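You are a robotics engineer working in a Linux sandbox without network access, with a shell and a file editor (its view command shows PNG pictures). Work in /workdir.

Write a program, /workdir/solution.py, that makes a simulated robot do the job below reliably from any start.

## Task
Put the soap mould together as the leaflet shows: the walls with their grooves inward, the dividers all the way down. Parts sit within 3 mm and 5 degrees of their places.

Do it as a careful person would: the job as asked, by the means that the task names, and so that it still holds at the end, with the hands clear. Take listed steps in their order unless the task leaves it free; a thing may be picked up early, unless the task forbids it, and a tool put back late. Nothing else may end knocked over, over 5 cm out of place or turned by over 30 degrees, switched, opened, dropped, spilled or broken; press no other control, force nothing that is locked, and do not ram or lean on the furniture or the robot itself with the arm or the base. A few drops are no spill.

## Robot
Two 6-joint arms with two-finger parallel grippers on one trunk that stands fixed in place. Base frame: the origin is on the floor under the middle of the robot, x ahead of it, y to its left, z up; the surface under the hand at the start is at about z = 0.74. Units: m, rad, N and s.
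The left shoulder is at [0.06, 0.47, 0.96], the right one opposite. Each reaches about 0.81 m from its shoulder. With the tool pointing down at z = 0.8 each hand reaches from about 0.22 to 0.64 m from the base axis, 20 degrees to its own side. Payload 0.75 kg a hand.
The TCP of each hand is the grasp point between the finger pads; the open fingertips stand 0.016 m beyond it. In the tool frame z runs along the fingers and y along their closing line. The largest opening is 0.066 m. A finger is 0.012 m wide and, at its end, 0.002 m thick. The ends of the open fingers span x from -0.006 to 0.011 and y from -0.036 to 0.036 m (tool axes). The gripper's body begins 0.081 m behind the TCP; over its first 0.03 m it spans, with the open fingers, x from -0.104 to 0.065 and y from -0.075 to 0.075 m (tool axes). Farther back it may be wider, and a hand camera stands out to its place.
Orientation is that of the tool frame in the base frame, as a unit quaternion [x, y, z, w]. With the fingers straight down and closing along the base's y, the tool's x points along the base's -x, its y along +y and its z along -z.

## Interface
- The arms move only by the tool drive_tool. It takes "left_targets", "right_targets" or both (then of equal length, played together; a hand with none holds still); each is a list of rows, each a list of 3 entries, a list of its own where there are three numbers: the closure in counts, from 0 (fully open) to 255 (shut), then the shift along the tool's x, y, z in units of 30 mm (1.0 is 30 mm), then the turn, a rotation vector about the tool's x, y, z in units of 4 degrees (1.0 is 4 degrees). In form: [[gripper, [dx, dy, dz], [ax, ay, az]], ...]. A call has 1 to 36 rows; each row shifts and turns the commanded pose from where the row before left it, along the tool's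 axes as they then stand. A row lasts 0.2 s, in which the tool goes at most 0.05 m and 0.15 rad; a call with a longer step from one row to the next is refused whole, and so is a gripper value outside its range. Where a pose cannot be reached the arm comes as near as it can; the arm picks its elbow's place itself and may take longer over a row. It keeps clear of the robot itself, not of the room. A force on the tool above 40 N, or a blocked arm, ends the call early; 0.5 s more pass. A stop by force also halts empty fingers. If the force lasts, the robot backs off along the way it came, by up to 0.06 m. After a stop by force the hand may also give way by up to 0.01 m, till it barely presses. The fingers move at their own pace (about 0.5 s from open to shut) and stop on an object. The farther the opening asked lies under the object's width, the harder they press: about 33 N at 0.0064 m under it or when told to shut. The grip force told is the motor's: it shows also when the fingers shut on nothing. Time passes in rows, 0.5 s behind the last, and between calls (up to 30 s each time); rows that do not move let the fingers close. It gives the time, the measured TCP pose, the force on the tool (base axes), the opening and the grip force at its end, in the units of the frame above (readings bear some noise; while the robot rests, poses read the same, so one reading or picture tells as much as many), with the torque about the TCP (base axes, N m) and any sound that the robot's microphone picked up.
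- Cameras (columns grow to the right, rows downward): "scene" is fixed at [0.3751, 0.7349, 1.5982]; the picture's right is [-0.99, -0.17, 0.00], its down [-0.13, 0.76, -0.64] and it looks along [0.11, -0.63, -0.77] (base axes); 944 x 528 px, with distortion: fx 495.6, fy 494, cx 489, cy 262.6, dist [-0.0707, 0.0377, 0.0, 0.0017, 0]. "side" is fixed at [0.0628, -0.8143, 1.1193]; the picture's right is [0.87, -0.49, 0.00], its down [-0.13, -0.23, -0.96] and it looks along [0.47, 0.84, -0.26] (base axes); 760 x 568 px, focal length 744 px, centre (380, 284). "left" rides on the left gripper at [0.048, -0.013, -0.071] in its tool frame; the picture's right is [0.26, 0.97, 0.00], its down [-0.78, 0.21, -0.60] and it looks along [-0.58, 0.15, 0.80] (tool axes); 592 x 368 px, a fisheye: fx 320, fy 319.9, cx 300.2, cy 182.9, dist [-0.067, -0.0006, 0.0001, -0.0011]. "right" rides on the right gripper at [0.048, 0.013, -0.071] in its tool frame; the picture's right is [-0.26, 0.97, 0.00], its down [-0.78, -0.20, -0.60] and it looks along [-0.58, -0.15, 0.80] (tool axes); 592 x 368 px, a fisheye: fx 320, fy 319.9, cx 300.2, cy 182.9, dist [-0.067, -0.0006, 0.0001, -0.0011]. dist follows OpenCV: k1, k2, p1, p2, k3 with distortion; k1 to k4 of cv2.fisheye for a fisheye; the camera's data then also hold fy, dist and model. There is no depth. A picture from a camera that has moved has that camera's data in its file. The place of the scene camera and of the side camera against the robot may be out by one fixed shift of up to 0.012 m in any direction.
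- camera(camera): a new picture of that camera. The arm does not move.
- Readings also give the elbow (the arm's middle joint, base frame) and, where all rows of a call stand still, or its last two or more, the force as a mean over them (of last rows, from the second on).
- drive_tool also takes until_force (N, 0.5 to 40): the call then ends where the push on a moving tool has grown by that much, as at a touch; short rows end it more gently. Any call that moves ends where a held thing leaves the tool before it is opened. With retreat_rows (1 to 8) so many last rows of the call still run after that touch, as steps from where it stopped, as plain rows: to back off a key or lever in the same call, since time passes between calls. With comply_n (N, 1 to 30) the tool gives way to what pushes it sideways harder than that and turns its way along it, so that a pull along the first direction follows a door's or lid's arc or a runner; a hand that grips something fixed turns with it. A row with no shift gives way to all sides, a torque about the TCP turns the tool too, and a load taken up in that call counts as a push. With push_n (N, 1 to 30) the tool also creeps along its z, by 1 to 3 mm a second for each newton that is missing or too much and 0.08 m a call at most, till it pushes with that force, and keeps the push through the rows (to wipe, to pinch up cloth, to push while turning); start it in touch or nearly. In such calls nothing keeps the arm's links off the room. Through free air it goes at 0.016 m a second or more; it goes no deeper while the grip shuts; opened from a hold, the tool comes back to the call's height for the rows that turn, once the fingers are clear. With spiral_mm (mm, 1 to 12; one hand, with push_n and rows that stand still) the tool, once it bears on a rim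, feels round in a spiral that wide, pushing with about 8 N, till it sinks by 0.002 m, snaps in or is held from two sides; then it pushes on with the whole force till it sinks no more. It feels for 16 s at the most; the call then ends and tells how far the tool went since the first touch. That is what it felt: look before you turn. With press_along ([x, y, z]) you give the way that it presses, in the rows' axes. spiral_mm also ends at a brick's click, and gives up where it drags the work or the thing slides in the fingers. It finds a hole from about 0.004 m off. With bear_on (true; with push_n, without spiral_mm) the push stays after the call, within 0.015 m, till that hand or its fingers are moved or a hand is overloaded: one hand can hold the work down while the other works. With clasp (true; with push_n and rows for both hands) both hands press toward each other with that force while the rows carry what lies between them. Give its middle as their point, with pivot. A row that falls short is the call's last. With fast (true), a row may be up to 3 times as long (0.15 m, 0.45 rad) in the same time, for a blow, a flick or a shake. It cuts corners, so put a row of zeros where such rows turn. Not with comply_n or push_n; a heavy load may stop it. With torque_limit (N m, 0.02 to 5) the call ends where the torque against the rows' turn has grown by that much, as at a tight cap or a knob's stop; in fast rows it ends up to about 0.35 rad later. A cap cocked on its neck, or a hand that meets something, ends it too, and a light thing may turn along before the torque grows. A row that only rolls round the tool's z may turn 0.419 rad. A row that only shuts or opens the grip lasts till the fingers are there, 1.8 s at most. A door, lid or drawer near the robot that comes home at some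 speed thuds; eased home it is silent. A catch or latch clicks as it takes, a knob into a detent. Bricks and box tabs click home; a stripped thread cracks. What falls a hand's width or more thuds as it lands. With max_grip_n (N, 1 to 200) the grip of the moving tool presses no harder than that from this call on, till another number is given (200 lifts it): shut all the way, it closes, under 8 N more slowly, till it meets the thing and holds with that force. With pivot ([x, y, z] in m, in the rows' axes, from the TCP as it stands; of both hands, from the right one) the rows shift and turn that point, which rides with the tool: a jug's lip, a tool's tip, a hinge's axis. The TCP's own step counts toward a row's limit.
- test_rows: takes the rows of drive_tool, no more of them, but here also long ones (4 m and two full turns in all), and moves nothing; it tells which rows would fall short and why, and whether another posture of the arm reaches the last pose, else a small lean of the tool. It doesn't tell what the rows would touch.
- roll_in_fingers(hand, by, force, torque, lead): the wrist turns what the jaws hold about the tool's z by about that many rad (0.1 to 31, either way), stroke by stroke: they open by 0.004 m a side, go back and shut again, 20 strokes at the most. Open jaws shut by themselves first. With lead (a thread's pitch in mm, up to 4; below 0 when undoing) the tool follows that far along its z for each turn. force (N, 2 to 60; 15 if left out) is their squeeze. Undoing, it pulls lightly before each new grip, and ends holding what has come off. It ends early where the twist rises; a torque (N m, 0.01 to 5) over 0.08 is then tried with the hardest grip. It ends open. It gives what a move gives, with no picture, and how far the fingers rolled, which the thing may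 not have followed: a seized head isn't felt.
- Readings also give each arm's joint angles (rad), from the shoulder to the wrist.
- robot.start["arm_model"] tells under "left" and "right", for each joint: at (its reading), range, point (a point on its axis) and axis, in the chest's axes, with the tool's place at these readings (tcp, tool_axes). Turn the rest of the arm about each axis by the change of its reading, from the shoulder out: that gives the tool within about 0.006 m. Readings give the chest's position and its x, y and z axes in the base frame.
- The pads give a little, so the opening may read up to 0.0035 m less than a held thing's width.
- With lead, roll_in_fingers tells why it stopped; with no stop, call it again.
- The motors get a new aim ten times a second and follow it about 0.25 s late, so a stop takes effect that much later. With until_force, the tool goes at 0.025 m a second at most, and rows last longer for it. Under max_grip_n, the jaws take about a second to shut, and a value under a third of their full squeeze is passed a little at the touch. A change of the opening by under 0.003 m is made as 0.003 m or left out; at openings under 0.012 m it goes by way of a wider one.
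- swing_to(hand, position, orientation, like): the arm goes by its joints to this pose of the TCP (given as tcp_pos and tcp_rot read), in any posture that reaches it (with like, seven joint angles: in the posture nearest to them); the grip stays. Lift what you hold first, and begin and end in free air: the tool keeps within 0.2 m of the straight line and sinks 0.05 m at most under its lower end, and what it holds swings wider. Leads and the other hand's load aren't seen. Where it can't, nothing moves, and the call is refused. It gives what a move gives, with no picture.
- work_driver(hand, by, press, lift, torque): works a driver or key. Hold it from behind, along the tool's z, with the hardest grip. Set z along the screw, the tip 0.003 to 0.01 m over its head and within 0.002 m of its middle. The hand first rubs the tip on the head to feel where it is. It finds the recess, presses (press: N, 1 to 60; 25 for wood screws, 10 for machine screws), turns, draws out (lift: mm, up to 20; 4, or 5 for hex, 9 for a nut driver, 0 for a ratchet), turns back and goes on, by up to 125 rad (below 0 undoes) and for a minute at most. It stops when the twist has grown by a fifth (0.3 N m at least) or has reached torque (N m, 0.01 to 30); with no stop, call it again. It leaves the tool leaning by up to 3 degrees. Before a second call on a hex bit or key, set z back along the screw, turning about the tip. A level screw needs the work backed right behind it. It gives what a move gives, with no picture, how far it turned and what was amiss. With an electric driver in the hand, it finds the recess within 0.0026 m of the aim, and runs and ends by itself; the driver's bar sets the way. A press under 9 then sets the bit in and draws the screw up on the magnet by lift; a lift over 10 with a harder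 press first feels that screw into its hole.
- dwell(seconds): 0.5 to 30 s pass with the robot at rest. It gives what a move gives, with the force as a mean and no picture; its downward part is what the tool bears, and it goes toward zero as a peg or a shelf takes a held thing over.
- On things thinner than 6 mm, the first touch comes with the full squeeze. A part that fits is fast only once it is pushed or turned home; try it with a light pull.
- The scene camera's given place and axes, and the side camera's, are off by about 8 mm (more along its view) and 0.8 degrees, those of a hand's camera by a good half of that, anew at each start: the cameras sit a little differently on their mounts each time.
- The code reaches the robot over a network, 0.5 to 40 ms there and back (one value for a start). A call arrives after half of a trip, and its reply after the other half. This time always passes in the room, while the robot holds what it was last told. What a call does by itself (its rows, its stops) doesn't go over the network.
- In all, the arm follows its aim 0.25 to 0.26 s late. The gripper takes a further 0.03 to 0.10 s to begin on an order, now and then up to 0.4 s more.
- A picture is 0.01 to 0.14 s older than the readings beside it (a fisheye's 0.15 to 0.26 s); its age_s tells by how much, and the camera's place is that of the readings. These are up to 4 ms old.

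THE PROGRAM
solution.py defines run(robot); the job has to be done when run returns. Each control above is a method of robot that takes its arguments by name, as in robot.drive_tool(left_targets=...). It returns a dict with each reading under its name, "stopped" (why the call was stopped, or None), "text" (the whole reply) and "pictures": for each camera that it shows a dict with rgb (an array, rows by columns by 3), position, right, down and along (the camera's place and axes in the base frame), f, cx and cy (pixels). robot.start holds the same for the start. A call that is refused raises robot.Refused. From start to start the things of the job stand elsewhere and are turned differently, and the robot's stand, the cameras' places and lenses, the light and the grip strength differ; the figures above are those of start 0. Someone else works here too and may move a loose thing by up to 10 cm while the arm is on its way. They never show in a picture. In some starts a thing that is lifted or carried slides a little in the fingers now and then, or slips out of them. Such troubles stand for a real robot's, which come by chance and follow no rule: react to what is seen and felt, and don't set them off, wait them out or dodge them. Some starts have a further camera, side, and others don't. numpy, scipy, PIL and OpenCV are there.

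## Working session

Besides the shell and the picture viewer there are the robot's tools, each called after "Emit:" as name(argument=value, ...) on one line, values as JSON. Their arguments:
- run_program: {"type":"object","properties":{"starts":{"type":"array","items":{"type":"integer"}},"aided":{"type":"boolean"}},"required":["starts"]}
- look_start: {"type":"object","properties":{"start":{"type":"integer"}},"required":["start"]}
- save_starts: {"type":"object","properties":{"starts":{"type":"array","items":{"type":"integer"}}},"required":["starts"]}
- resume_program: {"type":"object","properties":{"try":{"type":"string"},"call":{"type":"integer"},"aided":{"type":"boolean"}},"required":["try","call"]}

Start 0 reads:
time_s: 0.0
left_tcp_pos: [0.3228, 0.1457, 1.013]
left_tcp_rot: [0.001, 1.0, 0.005, -0.004]
left_wrist_force: [0.0, 0.2, -0.5]
left_moment: [0.05, 0.01, 0.0]
left_width: 0.066
left_grip_force: 0.1
left_joint angles: [0.89, 0.211, 0.0, 1.452, 0.0, 1.489, 0.888]
left_elbow: [0.1359, 0.376, 1.241]
right_tcp_pos: [0.2614, -0.1255, 1.0735]
right_tcp_rot: [0.0, 1.0, -0.005, -0.003]
right_wrist_force: [0.3, 0.5, -0.3]
right_moment: [0.01, 0.02, 0.01]
right_width: 0.066
right_grip_force: 0.0
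right_joint angles: [1.042, 0.147, 0.0, 1.342, 0.0, 1.667, 1.04]
right_elbow: [0.112, -0.3809, 1.248]
chest position: [-0.0001, 0.0001, 0.9598]
chest axes: [[1.0, 0.0, 0.0], [0.0, 1.0, 0.0], [0.0, 0.0, 1.0]]
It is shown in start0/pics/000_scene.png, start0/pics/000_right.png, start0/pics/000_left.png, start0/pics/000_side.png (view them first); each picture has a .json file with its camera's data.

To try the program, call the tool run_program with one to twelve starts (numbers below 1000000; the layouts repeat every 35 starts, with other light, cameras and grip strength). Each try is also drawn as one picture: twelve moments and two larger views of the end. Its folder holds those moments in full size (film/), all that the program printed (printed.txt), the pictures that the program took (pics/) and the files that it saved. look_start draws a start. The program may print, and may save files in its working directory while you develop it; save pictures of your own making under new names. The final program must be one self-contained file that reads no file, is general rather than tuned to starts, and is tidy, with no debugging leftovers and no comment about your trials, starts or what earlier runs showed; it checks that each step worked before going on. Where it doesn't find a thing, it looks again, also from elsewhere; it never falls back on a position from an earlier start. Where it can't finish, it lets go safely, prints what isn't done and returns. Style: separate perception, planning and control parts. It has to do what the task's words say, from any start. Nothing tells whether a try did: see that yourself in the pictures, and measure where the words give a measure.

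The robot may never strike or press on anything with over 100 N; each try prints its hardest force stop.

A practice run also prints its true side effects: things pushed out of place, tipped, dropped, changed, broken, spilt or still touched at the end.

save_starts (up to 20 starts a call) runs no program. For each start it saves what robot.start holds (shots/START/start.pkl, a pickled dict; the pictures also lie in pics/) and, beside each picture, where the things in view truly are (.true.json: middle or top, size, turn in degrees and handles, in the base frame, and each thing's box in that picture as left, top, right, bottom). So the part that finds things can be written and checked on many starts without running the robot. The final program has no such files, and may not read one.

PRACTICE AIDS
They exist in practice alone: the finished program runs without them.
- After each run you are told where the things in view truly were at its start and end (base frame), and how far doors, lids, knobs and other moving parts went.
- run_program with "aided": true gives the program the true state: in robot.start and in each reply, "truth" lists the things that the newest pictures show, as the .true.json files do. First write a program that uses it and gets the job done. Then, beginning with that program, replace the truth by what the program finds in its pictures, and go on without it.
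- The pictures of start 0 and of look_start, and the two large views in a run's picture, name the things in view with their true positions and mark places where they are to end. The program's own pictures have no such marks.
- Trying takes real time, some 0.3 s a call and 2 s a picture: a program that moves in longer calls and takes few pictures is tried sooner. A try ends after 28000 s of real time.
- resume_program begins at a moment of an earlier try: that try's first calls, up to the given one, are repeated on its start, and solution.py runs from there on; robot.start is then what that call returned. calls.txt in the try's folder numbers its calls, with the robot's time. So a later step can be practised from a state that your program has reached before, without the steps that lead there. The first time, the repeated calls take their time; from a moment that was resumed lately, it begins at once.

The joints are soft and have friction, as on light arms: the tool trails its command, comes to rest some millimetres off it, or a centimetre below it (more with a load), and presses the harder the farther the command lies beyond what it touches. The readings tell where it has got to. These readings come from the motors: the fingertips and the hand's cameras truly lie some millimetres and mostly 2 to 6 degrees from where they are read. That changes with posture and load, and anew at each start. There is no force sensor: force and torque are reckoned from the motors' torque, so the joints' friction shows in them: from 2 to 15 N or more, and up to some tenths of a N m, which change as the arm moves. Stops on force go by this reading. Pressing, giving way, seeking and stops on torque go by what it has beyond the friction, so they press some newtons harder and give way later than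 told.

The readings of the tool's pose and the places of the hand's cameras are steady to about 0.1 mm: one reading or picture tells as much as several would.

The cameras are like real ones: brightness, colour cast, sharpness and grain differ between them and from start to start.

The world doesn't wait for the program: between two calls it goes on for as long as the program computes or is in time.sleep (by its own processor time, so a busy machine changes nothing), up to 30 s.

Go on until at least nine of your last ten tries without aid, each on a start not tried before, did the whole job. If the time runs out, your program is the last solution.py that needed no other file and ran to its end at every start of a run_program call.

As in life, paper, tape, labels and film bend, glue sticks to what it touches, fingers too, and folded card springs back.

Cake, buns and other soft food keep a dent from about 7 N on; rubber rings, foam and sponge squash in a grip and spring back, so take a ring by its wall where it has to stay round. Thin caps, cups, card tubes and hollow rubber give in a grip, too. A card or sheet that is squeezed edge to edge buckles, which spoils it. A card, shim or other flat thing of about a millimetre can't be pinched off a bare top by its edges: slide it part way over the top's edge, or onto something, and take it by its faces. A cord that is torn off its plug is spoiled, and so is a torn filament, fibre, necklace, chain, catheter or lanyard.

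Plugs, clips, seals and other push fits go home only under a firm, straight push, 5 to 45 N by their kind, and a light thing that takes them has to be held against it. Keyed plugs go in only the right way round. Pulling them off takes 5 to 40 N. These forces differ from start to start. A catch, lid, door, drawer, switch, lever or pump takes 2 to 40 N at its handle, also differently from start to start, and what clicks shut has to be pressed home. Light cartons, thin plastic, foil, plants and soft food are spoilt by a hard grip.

```bash
cd /workdir; ls -laR . | head -50; cat start0/pics/*.json; nproc; free -g; python3 -c "import cv2, scipy, numpy, sys; print(cv2.__version__, scipy.__version__, numpy.__version__, sys.version)"
```

```text
.:
total 16
drwxr-xr-x  4 agent agent 4096 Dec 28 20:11 .
drwxr-xr-x 22 root  root  4096 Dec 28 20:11 ..
drwxr-xr-x  2 agent agent 4096 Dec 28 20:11 pics
drwxr-xr-x  3 agent agent 4096 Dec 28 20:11 start0

./pics:
total 8
drwxr-xr-x 2 agent agent 4096 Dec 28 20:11 .
drwxr-xr-x 4 agent agent 4096 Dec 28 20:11 ..

./start0:
total 12
drwxr-xr-x 3 agent agent 4096 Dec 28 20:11 .
drwxr-xr-x 4 agent agent 4096 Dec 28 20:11 ..
drwxr-xr-x 2 agent agent 4096 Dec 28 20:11 pics

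./start0/pics:
total 1880
drwxr-xr-x 2 agent agent   4096 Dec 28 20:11 .
drwxr-xr-x 3 agent agent   4096 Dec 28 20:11 ..
-rw-r--r-- 1 agent agent    274 Jan  1  1970 000_left.json
-rw-r--r-- 1 agent agent 321388 Jan  1  1970 000_left.png
-rw-r--r-- 1 agent agent    277 Jan  1  1970 000_right.json
-rw-r--r-- 1 agent agent 303740 Jan  1  1970 000_right.png
-rw-r--r-- 1 agent agent    274 Jan  1  1970 000_scene.json
-rw-r--r-- 1 agent agent 641256 Jan  1  1970 000_scene.png
-rw-r--r-- 1 agent agent    199 Jan  1  1970 000_side.json
-rw-r--r-- 1 agent agent 625952 Jan  1  1970 000_side.png
{"position": [0.2746, 0.1321, 1.0858], "right": [-0.2545, 0.967, 0.0112], "down": [0.7797, 0.1984, 0.5939], "along": [0.5721, 0.1599, -0.8045], "f": 320.0, "cx": 300.2, "cy": 182.9, "fy": 319.9, "dist": [-0.067, -0.0006, 0.0001, -0.0011], "model": "fisheye", "age_s": 0.204}{"position": [0.2146, -0.1121, 1.1442], "right": [0.2552, 0.9668, -0.0113], "down": [0.7791, -0.1987, 0.5946], "along": [0.5726, -0.1606, -0.804], "f": 320.0, "cx": 300.2, "cy": 182.9, "fy": 319.9, "dist": [-0.067, -0.0006, 0.0001, -0.0011], "model": "fisheye", "age_s": 0.233}{"position": [0.3751, 0.7349, 1.5982], "right": [-0.9856, -0.1693, 0.0], "down": [-0.1297, 0.7552, -0.6425], "along": [0.1088, -0.6332, -0.7663], "f": 495.6, "cx": 489.0, "cy": 262.6, "fy": 494.0, "dist": [-0.0707, 0.0377, 0.0, 0.0017, 0], "model": "radial", "age_s": 0.072}{"position": [0.0628, -0.8143, 1.1193], "right": [0.8733, -0.4871, 0.0], "down": [-0.1285, -0.2305, -0.9646], "along": [0.4699, 0.8424, -0.2639], "f": 744.3, "cx": 380.0, "cy": 284.0, "age_s": 0.044}2
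               total        used        free      shared  buff/cache   available
Mem:               3           0           3           0           0           3
Swap:              0           0           0
4.12.0 1.16.1 2.3.5 3.13.15 (main, Aug  5 2026, 12:25:43) [GCC 15.3.0]
```

View /workdir/start0/pics/000_scene.png

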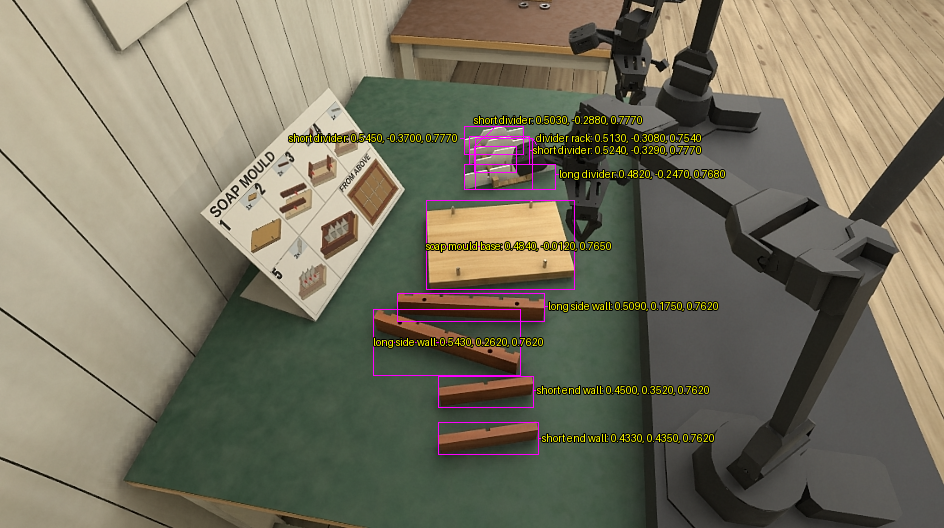

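View /workdir/start0/pics/000_right.png

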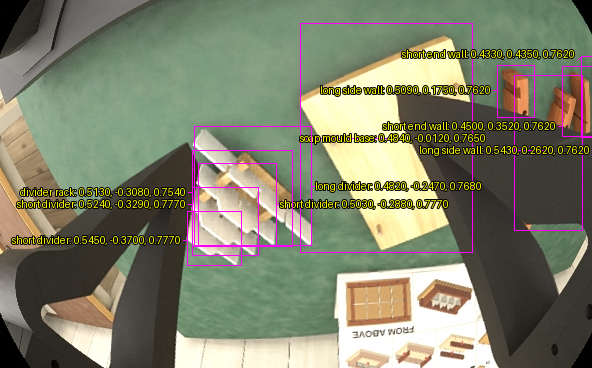

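View /workdir/start0/pics/000_left.png

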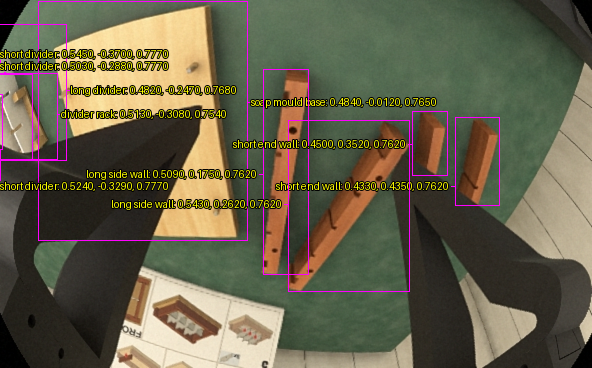

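View /workdir/start0/pics/000_side.png

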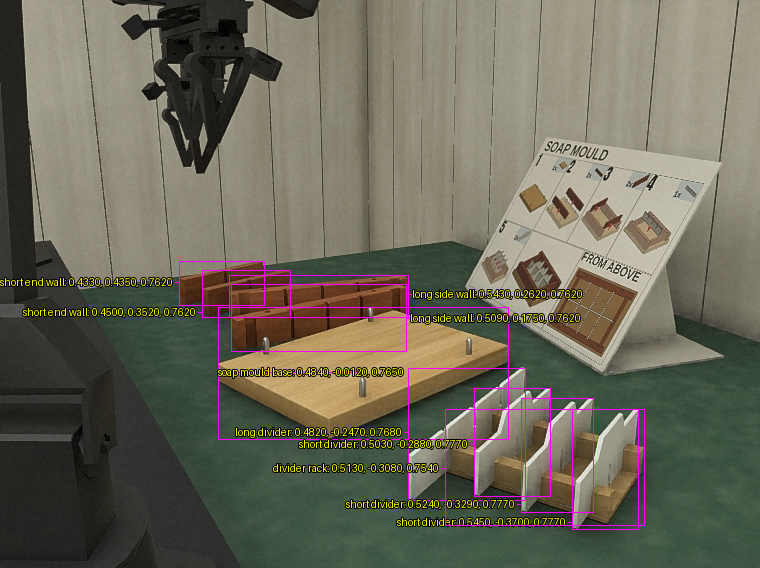

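Emit:
save_starts(starts=[0,1,2,3,4,5,6,7,8,9,10,11,12,13,14,15,16,17,18,19])

```text
shots/0: start.pkl, pics/000_scene.true.json, pics/000_right.true.json, pics/000_left.true.json, pics/000_side.true.json
shots/1: start.pkl, pics/000_scene.true.json, pics/000_right.true.json, pics/000_left.true.json, pics/000_side.true.json
shots/2: start.pkl, pics/000_scene.true.json, pics/000_right.true.json, pics/000_left.true.json, pics/000_side.true.json
shots/3: start.pkl, pics/000_scene.true.json, pics/000_right.true.json, pics/000_left.true.json, pics/000_side.true.json
shots/4: start.pkl, pics/000_scene.true.json, pics/000_right.true.json, pics/000_left.true.json, pics/000_side.true.json
shots/5: start.pkl, pics/000_scene.true.json, pics/000_right.true.json, pics/000_left.true.json, pics/000_side.true.json
shots/6: start.pkl, pics/000_scene.true.json, pics/000_right.true.json, pics/000_left.true.json, pics/000_side.true.json
shots/7: start.pkl, pics/000_scene.true.json, pics/000_right.true.json, pics/000_left.true.json, pics/000_side.true.json
shots/8: start.pkl, pics/000_scene.true.json, pics/000_right.true.json, pics/000_left.true.json, pics/000_side.true.json
shots/9: start.pkl, pics/000_scene.true.json, pics/000_right.true.json, pics/000_left.true.json, pics/000_side.true.json
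shots/10: start.pkl, pics/000_scene.true.json, pics/000_right.true.json, pics/000_left.true.json, pics/000_side.true.json
shots/11: start.pkl, pics/000_scene.true.json, pics/000_right.true.json, pics/000_left.true.json, pics/000_side.true.json
shots/12: start.pkl, pics/000_scene.true.json, pics/000_right.true.json, pics/000_left.true.json, pics/000_side.true.json
shots/13: start.pkl, pics/000_scene.true.json, pics/000_right.true.json, pics/000_left.true.json, pics/000_side.true.json
shots/14: start.pkl, pics/000_scene.true.json, pics/000_right.true.json, pics/000_left.true.json, pics/000_side.true.json
shots/15: start.pkl, pics/000_scene.true.json, pics/000_right.true.json, pics/000_left.true.json, pics/000_side.true.json
shots/16: start.pkl, pics/000_scene.true.json, pics/000_right.true.json, pics/000_left.true.json, pics/000_side.true.json
shots/17: start.pkl, pics/000_scene.true.json, pics/000_right.true.json, pics/000_left.true.json, pics/000_side.true.json
shots/18: start.pkl, pics/000_scene.true.json, pics/000_right.true.json, pics/000_left.true.json, pics/000_side.true.json
shots/19: start.pkl, pics/000_scene.true.json, pics/000_right.true.json, pics/000_left.true.json, pics/000_side.true.json
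```

Emit:
save_starts(starts=[20,21,22,23,24,25,26,27,28,29,30,31,32,33,34])

```text
shots/20: start.pkl, pics/000_scene.true.json, pics/000_right.true.json, pics/000_left.true.json, pics/000_side.true.json
shots/21: start.pkl, pics/000_scene.true.json, pics/000_right.true.json, pics/000_left.true.json, pics/000_side.true.json
shots/22: start.pkl, pics/000_scene.true.json, pics/000_right.true.json, pics/000_left.true.json, pics/000_side.true.json
shots/23: start.pkl, pics/000_scene.true.json, pics/000_right.true.json, pics/000_left.true.json, pics/000_side.true.json
shots/24: start.pkl, pics/000_scene.true.json, pics/000_right.true.json, pics/000_left.true.json, pics/000_side.true.json
shots/25: start.pkl, pics/000_scene.true.json, pics/000_right.true.json, pics/000_left.true.json, pics/000_side.true.json
shots/26: start.pkl, pics/000_scene.true.json, pics/000_right.true.json, pics/000_left.true.json, pics/000_side.true.json
shots/27: start.pkl, pics/000_scene.true.json, pics/000_right.true.json, pics/000_left.true.json, pics/000_side.true.json
shots/28: start.pkl, pics/000_scene.true.json, pics/000_right.true.json, pics/000_left.true.json, pics/000_side.true.json
shots/29: start.pkl, pics/000_scene.true.json, pics/000_right.true.json, pics/000_left.true.json, pics/000_side.true.json
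shots/30: start.pkl, pics/000_scene.true.json, pics/000_right.true.json, pics/000_left.true.json, pics/000_side.true.json
shots/31: start.pkl, pics/000_scene.true.json, pics/000_right.true.json, pics/000_left.true.json, pics/000_side.true.json
shots/32: start.pkl, pics/000_scene.true.json, pics/000_right.true.json, pics/000_left.true.json, pics/000_side.true.json
shots/33: start.pkl, pics/000_scene.true.json, pics/000_right.true.json, pics/000_left.true.json, pics/000_side.true.json
shots/34: start.pkl, pics/000_scene.true.json, pics/000_right.true.json, pics/000_left.true.json, pics/000_side.true.json
```

```bash
cd /workdir; ls shots/0 shots/0/pics; cat shots/0/pics/000_scene.true.json; echo; python3 -c "
import pickle
d=pickle.load(open('shots/0/start.pkl','rb'))
for k,v in d.items():
    if k=='pictures':
        for c,p in v.items(): print(c,{a:(b if a!='rgb' else b.shape) for a,b in p.items()})
    else: print(k,repr(v))
"
```

```text
shots/0:
pics
start.pkl

shots/0/pics:
000_left.json
000_left.png
000_left.true.json
000_right.json
000_right.png
000_right.true.json
000_scene.json
000_scene.png
000_scene.true.json
000_side.json
000_side.png
000_side.true.json
{"time_s": 0.0, "things": [{"name": "soap mould base", "centre": [0.484, -0.012, 0.765], "size": [0.31, 0.216, 0.05], "yaw": -165.0, "tilt": 0, "foot_top_z": [0.74, 0.79], "box": [426, 200, 574, 289]}, {"name": "long side wall", "centre": [0.509, 0.175, 0.762], "size": [0.292, 0.022, 0.045], "yaw": 6.0, "tilt": 0, "foot_top_z": [0.74, 0.785], "box": [397, 293, 544, 321]}, {"name": "short end wall", "centre": [0.433, 0.435, 0.762], "size": [0.165, 0.015, 0.045], "yaw": 17.0, "tilt": 0, "foot_top_z": [0.74, 0.785], "box": [438, 422, 538, 454]}, {"name": "long side wall", "centre": [0.543, 0.262, 0.762], "size":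 [0.292, 0.022, 0.045], "yaw": -11.0, "tilt": 0, "foot_top_z": [0.74, 0.785], "box": [373, 309, 520, 375]}, {"name": "short end wall", "centre": [0.45, 0.352, 0.762], "size": [0.165, 0.015, 0.045], "yaw": 17.0, "tilt": 0, "foot_top_z": [0.74, 0.785], "box": [438, 376, 533, 407]}, {"name": "long divider", "centre": [0.482, -0.247, 0.768], "size": [0.244, 0.004, 0.045], "yaw": 27.0, "tilt": 0, "foot_top_z": [0.746, 0.791], "box": [464, 164, 555, 189]}, {"name": "short divider", "centre": [0.503, -0.288, 0.777], "size": [0.165, 0.004, 0.062], "yaw": 27.0, "tilt": 0, "foot_top_z": [0.746, 0.808], "box": [474, 146, 516, 172]}, {"name": "short divider", "centre": [0.524, -0.329, 0.777], "size": [0.165, 0.004, 0.062], "yaw": 27.0, "tilt": 0, "foot_top_z": [0.746, 0.808], "box": [469, 136, 529, 164]}, {"name": "short divider", "centre": [0.545, -0.37, 0.777], "size": [0.165, 0.004, 0.062], "yaw": 27.0, "tilt": 0, "foot_top_z": [0.746, 0.808], "box": [464, 126, 523, 154]}, {"name": "divider rack", "centre": [0.513, -0.308, 0.754], "size": [0.174, 0.104, 0.028], "yaw": -63.0, "tilt": 0, "foot_top_z": [0.74, 0.768], "box": [475, 138, 532, 189]}]}
stopped None
text 'time_s: 0.0\nleft_tcp_pos: [0.3228, 0.1457, 1.013]\nleft_tcp_rot: [0.001, 1.0, 0.005, -0.004]\nleft_wrist_force: [0.0, 0.2, -0.5]\nleft_moment: [0.05, 0.01, 0.0]\nleft_width: 0.066\nleft_grip_force: 0.1\nleft_joint angles: [0.89, 0.211, 0.0, 1.452, 0.0, 1.489, 0.888]\nleft_elbow: [0.1359, 0.376, 1.241]\nright_tcp_pos: [0.2614, -0.1255, 1.0735]\nright_tcp_rot: [0.0, 1.0, -0.005, -0.003]\nright_wrist_force: [0.3, 0.5, -0.3]\nright_moment: [0.01, 0.02, 0.01]\nright_width: 0.066\nright_grip_force: 0.0\nright_joint angles: [1.042, 0.147, 0.0, 1.342, 0.0, 1.667, 1.04]\nright_elbow: [0.112, -0.3809, 1.248]\nchest position: [-0.0001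, 0.0001, 0.9598]\nchest axes: [[1.0, 0.0, 0.0], [0.0, 1.0, 0.0], [0.0, 0.0, 1.0]]'
time_s 0.0
left_tcp_pos [0.3228, 0.1457, 1.013]
left_tcp_rot [0.001, 1.0, 0.005, -0.004]
left_wrist_force [0.0, 0.2, -0.5]
left_moment [0.05, 0.01, 0.0]
left_width 0.066
left_grip_force 0.1
left_joint angles [0.89, 0.211, 0.0, 1.452, 0.0, 1.489, 0.888]
left_elbow [0.1359, 0.376, 1.241]
right_tcp_pos [0.2614, -0.1255, 1.0735]
right_tcp_rot [0.0, 1.0, -0.005, -0.003]
right_wrist_force [0.3, 0.5, -0.3]
right_moment [0.01, 0.02, 0.01]
right_width 0.066
right_grip_force 0.0
right_joint angles [1.042, 0.147, 0.0, 1.342, 0.0, 1.667, 1.04]
right_elbow [0.112, -0.3809, 1.248]
chest position [-0.0001, 0.0001, 0.9598]
chest axes [[1.0, 0.0, 0.0], [0.0, 1.0, 0.0], [0.0, 0.0, 1.0]]
scene {'position': array([0.3751, 0.7349, 1.5982]), 'right': array([-0.9856, -0.1693,  0.    ]), 'down': array([-0.1297,  0.7552, -0.6425]), 'along': array([ 0.1088, -0.6332, -0.7663]), 'f': 495.6, 'cx': 489.0, 'cy': 262.6, 'fy': 494.0, 'dist': array([-0.0707,  0.0377,  0.    ,  0.0017,  0.    ]), 'model': 'radial', 'age_s': 0.072, 'rgb': (528, 944, 3)}
right {'position': array([ 0.2146, -0.1121,  1.1442]), 'right': array([ 0.2552,  0.9668, -0.0113]), 'down': array([ 0.7791, -0.1987,  0.5946]), 'along': array([ 0.5726, -0.1606, -0.804 ]), 'f': 320.0, 'cx': 300.2, 'cy': 182.9, 'fy': 319.9, 'dist': array([-0.067 , -0.0006,  0.0001, -0.0011]), 'model': 'fisheye', 'age_s': 0.233, 'rgb': (368, 592, 3)}
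left {'position': array([0.2746, 0.1321, 1.0858]), 'right': array([-0.2545,  0.967 ,  0.0112]), 'down': array([0.7797, 0.1984, 0.5939]), 'along': array([ 0.5721,  0.1599, -0.8045]), 'f': 320.0, 'cx': 300.2, 'cy': 182.9, 'fy': 319.9, 'dist': array([-0.067 , -0.0006,  0.0001, -0.0011]), 'model': 'fisheye', 'age_s': 0.204, 'rgb': (368, 592, 3)}
side {'position': array([ 0.0628, -0.8143,  1.1193]), 'right': array([ 0.8733, -0.4871,  0.    ]), 'down': array([-0.1285, -0.2305, -0.9646]), 'along': array([ 0.4699,  0.8424, -0.2639]), 'f': 744.3, 'cx': 380.0, 'cy': 284.0, 'age_s': 0.044, 'rgb': (568, 760, 3)}
arm_model {'left': {'at': [0.89012, 0.21153, 0.0, 1.45264, -0.0007, 1.48946, 0.88785], 'range': [[-3.05433, 3.05433], [-1.81514, 1.22173], [0.0, 0.0], [0.03491, 3.10669], [-3.05433, 3.05433], [-1.8326, 2.19911], [-3.05433, 3.05433]], 'point': [[0.06, 0.47, -0.048], [0.06, 0.47, 0.0], [0.06, 0.47, 0.0], [0.1363, 0.3758, 0.2808], [0.2616, 0.2211, 0.2622], [0.3242, 0.1437, 0.2529], [0.3235, 0.1447, 0.1481]], 'axis': [[0.0, 0.0, -1.0], [0.7771, 0.6293, 0.0], [0.0, 0.0, 0.0], [0.7771, 0.6293, 0.0], [-0.6266, 0.7738, 0.0932], [0.7772, 0.6293, 0.0006], [0.0071, -0.0098, 0.9999]], 'slides': [False, False, False, False, False, False, False], 'tcp': [0.3229, 0.1456, 0.0531], 'tool_axes': [[-1.0, 0.0014, 0.0063], [0.0015, 1.0, 0.0098], [-0.0063, 0.0098, -0.9999]]}, 'right': {'at': [1.04179, 0.14643, 0.0, 1.34146, 0.00035, 1.66627, 1.04022], 'range': [[-3.05433, 3.05433], [-1.81514, 1.22173], [0.0, 0.0], [0.03491, 3.10669], [-3.05433, 3.05433], [-1.8326, 2.19911], [-3.05433, 3.05433]], 'point': [[0.06, -0.47, -0.0481], [0.06, -0.47, 0.0], [0.06, -0.47, 0.0], [0.1118, -0.3813, 0.2881], [0.2124, -0.2093, 0.3046], [0.2627, -0.1232, 0.3129], [0.262, -0.1243, 0.2082]], 'axis': [[0.0, 0.0, 1.0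], [-0.8633, 0.5046, 0.0], [0.0, 0.0, 0.0], [-0.8633, 0.5046, 0.0], [0.5029, 0.8604, 0.0827], [-0.8633, 0.5046, 0.0004], [-0.0067, -0.0107, -0.9999]], 'slides': [False, False, False, False, False, False, False], 'tcp': [0.2614, -0.1254, 0.1132], 'tool_axes': [[-1.0, -0.0007, 0.0059], [-0.0008, 0.9999, -0.0107], [-0.0059, -0.0107, -0.9999]]}}
```

```bash
cd /workdir; mkdir -p v; python3 -c "
import json
for s in range(35):
    d=json.load(open(f'shots/{s}/pics/000_scene.true.json'))
    c=json.load(open(f'shots/{s}/pics/000_scene.json'))
    print('start',s, c['position'], c['f'])
    for t in d['things']:
        print('   ',t['name'],t['centre'],t['size'],t['yaw'],t['tilt'])
" | head -150
python3 -c "
import pickle,cv2,numpy as np
d=pickle.load(open('shots/0/start.pkl','rb'))
im=d['pictures']['side']['rgb'][:,:,::-1]
cv2.imwrite('v/a.png',cv2.resize(im[120:400,450:740],None,fx=4,fy=4,interpolation=cv2.INTER_CUBIC))
cv2.imwrite('v/b.png',cv2.resize(im[240:550,160:660],None,fx=3,fy=3,interpolation=cv2.INTER_CUBIC))
"
```

```text
start 0 [0.3751, 0.7349, 1.5982] 495.6
    soap mould base [0.484, -0.012, 0.765] [0.31, 0.216, 0.05] -165.0 0
    long side wall [0.509, 0.175, 0.762] [0.292, 0.022, 0.045] 6.0 0
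    short end wall [0.433, 0.435, 0.762] [0.165, 0.015, 0.045] 17.0 0
    long side wall [0.543, 0.262, 0.762] [0.292, 0.022, 0.045] -11.0 0
    short end wall [0.45, 0.352, 0.762] [0.165, 0.015, 0.045] 17.0 0
    long divider [0.482, -0.247, 0.768] [0.244, 0.004, 0.045] 27.0 0
    short divider [0.503, -0.288, 0.777] [0.165, 0.004, 0.062] 27.0 0
    short divider [0.524, -0.329, 0.777] [0.165, 0.004, 0.062] 27.0 0
    short divider [0.545, -0.37, 0.777] [0.165, 0.004, 0.062] 27.0 0
    divider rack [0.513, -0.308, 0.754] [0.174, 0.104, 0.028] -63.0 0
start 1 [0.4683, -0.7085, 1.6112] 424.2
    soap mould base [0.489, -0.142, 0.765] [0.31, 0.216, 0.05] 5.0 0
    long side wall [0.533, 0.071, 0.762] [0.292, 0.022, 0.045] -165.0 0
    short end wall [0.534, 0.235, 0.762] [0.165, 0.015, 0.045] -171.0 0
    long side wall [0.521, 0.155, 0.762] [0.292, 0.022, 0.045] 3.0 0
    short end wall [0.454, 0.37, 0.762] [0.165, 0.015, 0.045] 80.0 0
    long divider [0.472, -0.381, 0.768] [0.244, 0.004, 0.045] 16.0 0
    short divider [0.485, -0.425, 0.777] [0.165, 0.004, 0.062] 16.0 0
    short divider [0.497, -0.469, 0.777] [0.165, 0.004, 0.062] 16.0 0
    short divider [0.509, -0.514, 0.777] [0.165, 0.004, 0.062] 16.0 0
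    divider rack [0.491, -0.447, 0.754] [0.174, 0.104, 0.028] -74.0 0
start 2 [0.1953, -0.4496, 1.7162] 475.3
    soap mould base [0.548, -0.056, 0.765] [0.31, 0.216, 0.05] 172.0 0
    long side wall [0.526, 0.213, 0.762] [0.292, 0.022, 0.045] 9.0 0
    short end wall [0.569, 0.333, 0.762] [0.165, 0.015, 0.045] 1.0 0
    long side wall [0.577, 0.386, 0.762] [0.292, 0.022, 0.045] -3.0 0
    short end wall [0.43, 0.52, 0.762] [0.165, 0.015, 0.045] 2.0 0
    long divider [0.516, -0.276, 0.768] [0.244, 0.004, 0.045] 15.0 0
    short divider [0.527, -0.32, 0.777] [0.165, 0.004, 0.062] 15.0 0
    short divider [0.539, -0.365, 0.777] [0.165, 0.004, 0.062] 15.0 0
    short divider [0.55, -0.409, 0.777] [0.165, 0.004, 0.062] 15.0 0
    divider rack [0.533, -0.342, 0.754] [0.174, 0.104, 0.028] -75.0 0
start 3 [0.3221, 0.8485, 1.6985] 541.9
    soap mould base [0.512, -0.006, 0.765] [0.31, 0.216, 0.05] 22.0 0
    long side wall [0.661, 0.238, 0.762] [0.292, 0.022, 0.045] -4.0 0
    short end wall [0.612, 0.381, 0.762] [0.165, 0.015, 0.045] -177.0 0
    long side wall [0.593, 0.306, 0.762] [0.292, 0.022, 0.045] -3.0 0
    short end wall [0.58, 0.486, 0.762] [0.165, 0.015, 0.045] -29.0 0
    long divider [0.577, -0.286, 0.768] [0.244, 0.004, 0.045] 19.0 0
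    short divider [0.592, -0.329, 0.777] [0.165, 0.004, 0.062] 19.0 0
    short divider [0.607, -0.373, 0.777] [0.165, 0.004, 0.062] 19.0 0
    short divider [0.622, -0.416, 0.777] [0.165, 0.004, 0.062] 19.0 0
    divider rack [0.6, -0.351, 0.754] [0.174, 0.104, 0.028] -71.0 0
start 4 [0.4582, -0.7717, 1.5394] 451.9
    soap mould base [0.518, -0.081, 0.765] [0.31, 0.216, 0.05] 162.0 0
    long side wall [0.596, 0.128, 0.762] [0.292, 0.022, 0.045] 5.0 0
    short end wall [0.46, 0.266, 0.762] [0.165, 0.015, 0.045] 30.0 0
    long side wall [0.495, 0.187, 0.762] [0.292, 0.022, 0.045] 0.0 0
    short end wall [0.437, 0.428, 0.762] [0.165, 0.015, 0.045] 141.0 0
    long divider [0.509, -0.359, 0.768] [0.244, 0.004, 0.045] 21.0 0
    short divider [0.526, -0.402, 0.777] [0.165, 0.004, 0.062] 21.0 0
    short divider [0.542, -0.446, 0.777] [0.165, 0.004, 0.062] 21.0 0
    short divider [0.558, -0.489, 0.777] [0.165, 0.004, 0.062] 21.0 0
    divider rack [0.534, -0.424, 0.754] [0.174, 0.104, 0.028] -69.0 0
start 5 [0.3592, 0.7479, 1.4364] 482.8
    soap mould base [0.579, -0.137, 0.765] [0.31, 0.216, 0.05] 99.0 0
    long side wall [0.554, 0.071, 0.762] [0.292, 0.022, 0.045] 3.0 0
    short end wall [0.501, 0.34, 0.762] [0.165, 0.015, 0.045] -99.0 0
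    long side wall [0.541, 0.178, 0.762] [0.292, 0.022, 0.045] -4.0 0
    short end wall [0.576, 0.366, 0.762] [0.165, 0.015, 0.045] -77.0 0
    long divider [0.59, -0.399, 0.768] [0.244, 0.004, 0.045] -15.0 0
    short divider [0.578, -0.443, 0.777] [0.165, 0.004, 0.062] -15.0 0
    short divider [0.566, -0.488, 0.777] [0.165, 0.004, 0.062] -15.0 0
    short divider [0.554, -0.532, 0.777] [0.165, 0.004, 0.062] -15.0 0
start 6 [0.3401, 0.6393, 1.5559] 522.8
    soap mould base [0.477, -0.034, 0.765] [0.31, 0.216, 0.05] 166.0 0
    long side wall [0.503, 0.184, 0.762] [0.292, 0.022, 0.045] -4.0 0
    short end wall [0.627, 0.305, 0.762] [0.165, 0.015, 0.045] 2.0 0
    long side wall [0.616, 0.249, 0.762] [0.292, 0.022, 0.045] -5.0 0
    short end wall [0.425, 0.338, 0.762] [0.165, 0.015, 0.045] -161.0 0
    long divider [0.46, -0.221, 0.768] [0.244, 0.004, 0.045] -7.0 0
    short divider [0.454, -0.267, 0.777] [0.165, 0.004, 0.062] -7.0 0
    short divider [0.449, -0.313, 0.777] [0.165, 0.004, 0.062] -7.0 0
    short divider [0.443, -0.358, 0.777] [0.165, 0.004, 0.062] -7.0 0
    divider rack [0.452, -0.29, 0.754] [0.174, 0.104, 0.028] -97.0 0
start 7 [0.4364, 0.6412, 1.5594] 440.4
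    soap mould base [0.578, -0.152, 0.765] [0.31, 0.216, 0.05] -171.0 0
    long side wall [0.521, 0.042, 0.762] [0.292, 0.022, 0.045] -12.0 0
    short end wall [0.6, 0.24, 0.762] [0.165, 0.015, 0.045] 171.0 0
    long side wall [0.632, 0.171, 0.762] [0.292, 0.022, 0.045] 177.0 0
    short end wall [0.606, 0.387, 0.762] [0.165, 0.015, 0.045] -150.0 0
    long divider [0.556, -0.386, 0.768] [0.244, 0.004, 0.045] -33.0 0
    short divider [0.532, -0.425, 0.777] [0.165, 0.004, 0.062] -33.0 0
    short divider [0.507, -0.464, 0.777] [0.165, 0.004, 0.062] -33.0 0
    short divider [0.482, -0.502, 0.777] [0.165, 0.004, 0.062] -33.0 0
    divider rack [0.519, -0.444, 0.754] [0.174, 0.104, 0.028] -123.0 0
start 8 [0.3238, -0.9026, 1.6917] 670.9
    soap mould base [0.53, 0.056, 0.765] [0.31, 0.216, 0.05] 4.0 0
    long side wall [0.665, 0.254, 0.762] [0.292, 0.022, 0.045] 18.0 0
    short end wall [0.542, 0.472, 0.762] [0.165, 0.015, 0.045] -2.0 0
    long side wall [0.547, 0.368, 0.762] [0.292, 0.022, 0.045] -180.0 0
    short end wall [0.631, 0.419, 0.762] [0.165, 0.015, 0.045] -9.0 0
    long divider [0.467, -0.171, 0.768] [0.244, 0.004, 0.045] 1.0 0
    short divider [0.468, -0.217, 0.777] [0.165, 0.004, 0.062] 1.0 0
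    short divider [0.469, -0.263, 0.777] [0.165, 0.004, 0.062] 1.0 0
    short divider [0.47, -0.309, 0.777] [0.165, 0.004, 0.062] 1.0 0
    divider rack [0.469, -0.24, 0.754] [0.174, 0.104, 0.028] -89.0 0
start 9 [-0.5925, -0.962, 1.8552] 670.9
    soap mould base [0.486, -0.023, 0.765] [0.31, 0.216, 0.05] -16.0 0
    long side wall [0.55, 0.185, 0.762] [0.292, 0.022, 0.045] 0.0 0
    short end wall [0.477, 0.295, 0.762] [0.165, 0.015, 0.045] -9.0 0
    long side wall [0.57, 0.239, 0.762] [0.292, 0.022, 0.045] -3.0 0
    short end wall [0.45, 0.416, 0.762] [0.165, 0.015, 0.045] -35.0 0
    long divider [0.433, -0.331, 0.768] [0.244, 0.004, 0.045] 34.0 0
    short divider [0.458, -0.369, 0.777] [0.165, 0.004, 0.062] 34.0 0
    short divider [0.484, -0.407, 0.777] [0.165, 0.004, 0.062] 34.0 0
    short divider [0.509, -0.446, 0.777] [0.165, 0.004, 0.062] 34.0 0
    divider rack [0.471, -0.388, 0.754] [0.174, 0.104, 0.028] -56.0 0
start 10 [0.2873, -0.7712, 1.4255] 493.9
    soap mould base [0.481, -0.05, 0.765] [0.31, 0.216, 0.05] -143.0 0
    long side wall [0.557, 0.166, 0.762] [0.292, 0.022, 0.045] 2.0 0
    short end wall [0.711, 0.314, 0.762] [0.165, 0.015, 0.045] -141.0 0
    long side wall [0.438, 0.269, 0.762] [0.292, 0.022, 0.045] -171.0 0
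    short end wall [0.492, 0.455, 0.762] [0.165, 0.015, 0.045] 136.0 0
    long divider [0.473, -0.319, 0.768] [0.244, 0.004, 0.045] 26.0 0
    short divider [0.493, -0.361, 0.777] [0.165, 0.004, 0.062] 26.0 0
    short divider [0.513, -0.402, 0.777] [0.165, 0.004, 0.062] 26.0 0
    short divider [0.533, -0.444, 0.777] [0.165, 0.004, 0.062] 26.0 0
    divider rack [0.503, -0.382, 0.754] [0.174, 0.104, 0.028] -64.0 0
start 11 [0.1553, 0.8072, 1.3803] 507.7
    soap mould base [0.49, -0.053, 0.765] [0.31, 0.216, 0.05] -33.0 0
    long side wall [0.558, 0.156, 0.762] [0.292, 0.022, 0.045] 1.0 0
    short end wall [0.669, 0.306, 0.762] [0.165, 0.015, 0.045] 149.0 0
    long side wall [0.57, 0.203, 0.762] [0.292, 0.022, 0.045] 2.0 0
    short end wall [0.46, 0.46, 0.762] [0.165, 0.015, 0.045] -135.0 0
    long divider [0.491, -0.299, 0.768] [0.244, 0.004, 0.045] 5.0 0
    short divider [0.495, -0.345, 0.777] [0.165, 0.004, 0.062] 5.0 0
    short divider [0.499, -0.39, 0.777] [0.165, 0.004, 0.062] 5.0 0
    short divider [0.502, -0.436, 0.777] [0.165, 0.004, 0.062] 5.0 0
    divider rack [0.497, -0.367, 0.754] [0.174, 0.104, 0.028] -85.0 0
start 12 [0.3463, -0.6322, 1.623] 425.6
    soap mould base [0.479, -0.172, 0.765] [0.31, 0.216, 0.05] 178.0 0
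    long side wall [0.439, 0.077, 0.762] [0.292, 0.022, 0.045] 143.0 0
    short end wall [0.513, 0.25, 0.762] [0.165, 0.015, 0.045] 0.0 0
    long side wall [0.602, 0.212, 0.762] [0.292, 0.022, 0.045] -180.0 0
    short end wall [0.521, 0.366, 0.762] [0.165, 0.015, 0.045] 50.0 0
    long divider [0.478, -0.351, 0.768] [0.244, 0.004, 0.045] -13.0 0
    short divider [0.468, -0.396, 0.777] [0.165, 0.004, 0.062] -13.0 0
    short divider [0.458, -0.44, 0.777] [0.165, 0.004, 0.062] -13.0 0
    short divider [0.448, -0.485, 0.777] [0.165, 0.004, 0.062] -13.0 0
    divider rack [0.463, -0.418, 0.754] [0.174, 0.104, 0.028] -103.0 0
start 13 [0.1686, -0.7054, 1.3986] 543.3
    soap mould base [0.528, 0.011, 0.765] [0.31, 0.216, 0.05] -39.0 0
    long side wall [0.61, 0.235, 0.762] [0.292, 0.022, 0.045] -2.0 0
    short end wall [0.546, 0.352, 0.762] [0.165, 0.015, 0.045] 12.0 0
    long side wall [0.495, 0.282, 0.762] [0.292, 0.022, 0.045] 2.0 0
    short end wall [0.716, 0.449, 0.762] [0.165, 0.015, 0.045] -114.0 0
    long divider [0.624, -0.283, 0.768] [0.244, 0.004, 0.045] -23.0 0
    short divider [0.606, -0.325, 0.777] [0.165, 0.004, 0.062] -23.0 0Traceback (most recent call last):
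  File "<string>", line 8, in <module>
    print('   ',t['name'],t['centre'],t['size'],t['yaw'],t['tilt'])
    ~~~~~^^^^^^^^^^^^^^^^^^^^^^^^^^^^^^^^^^^^^^^^^^^^^^^^^^^^^^^^^^
BrokenPipeError: [Errno 32] Broken pipe
```

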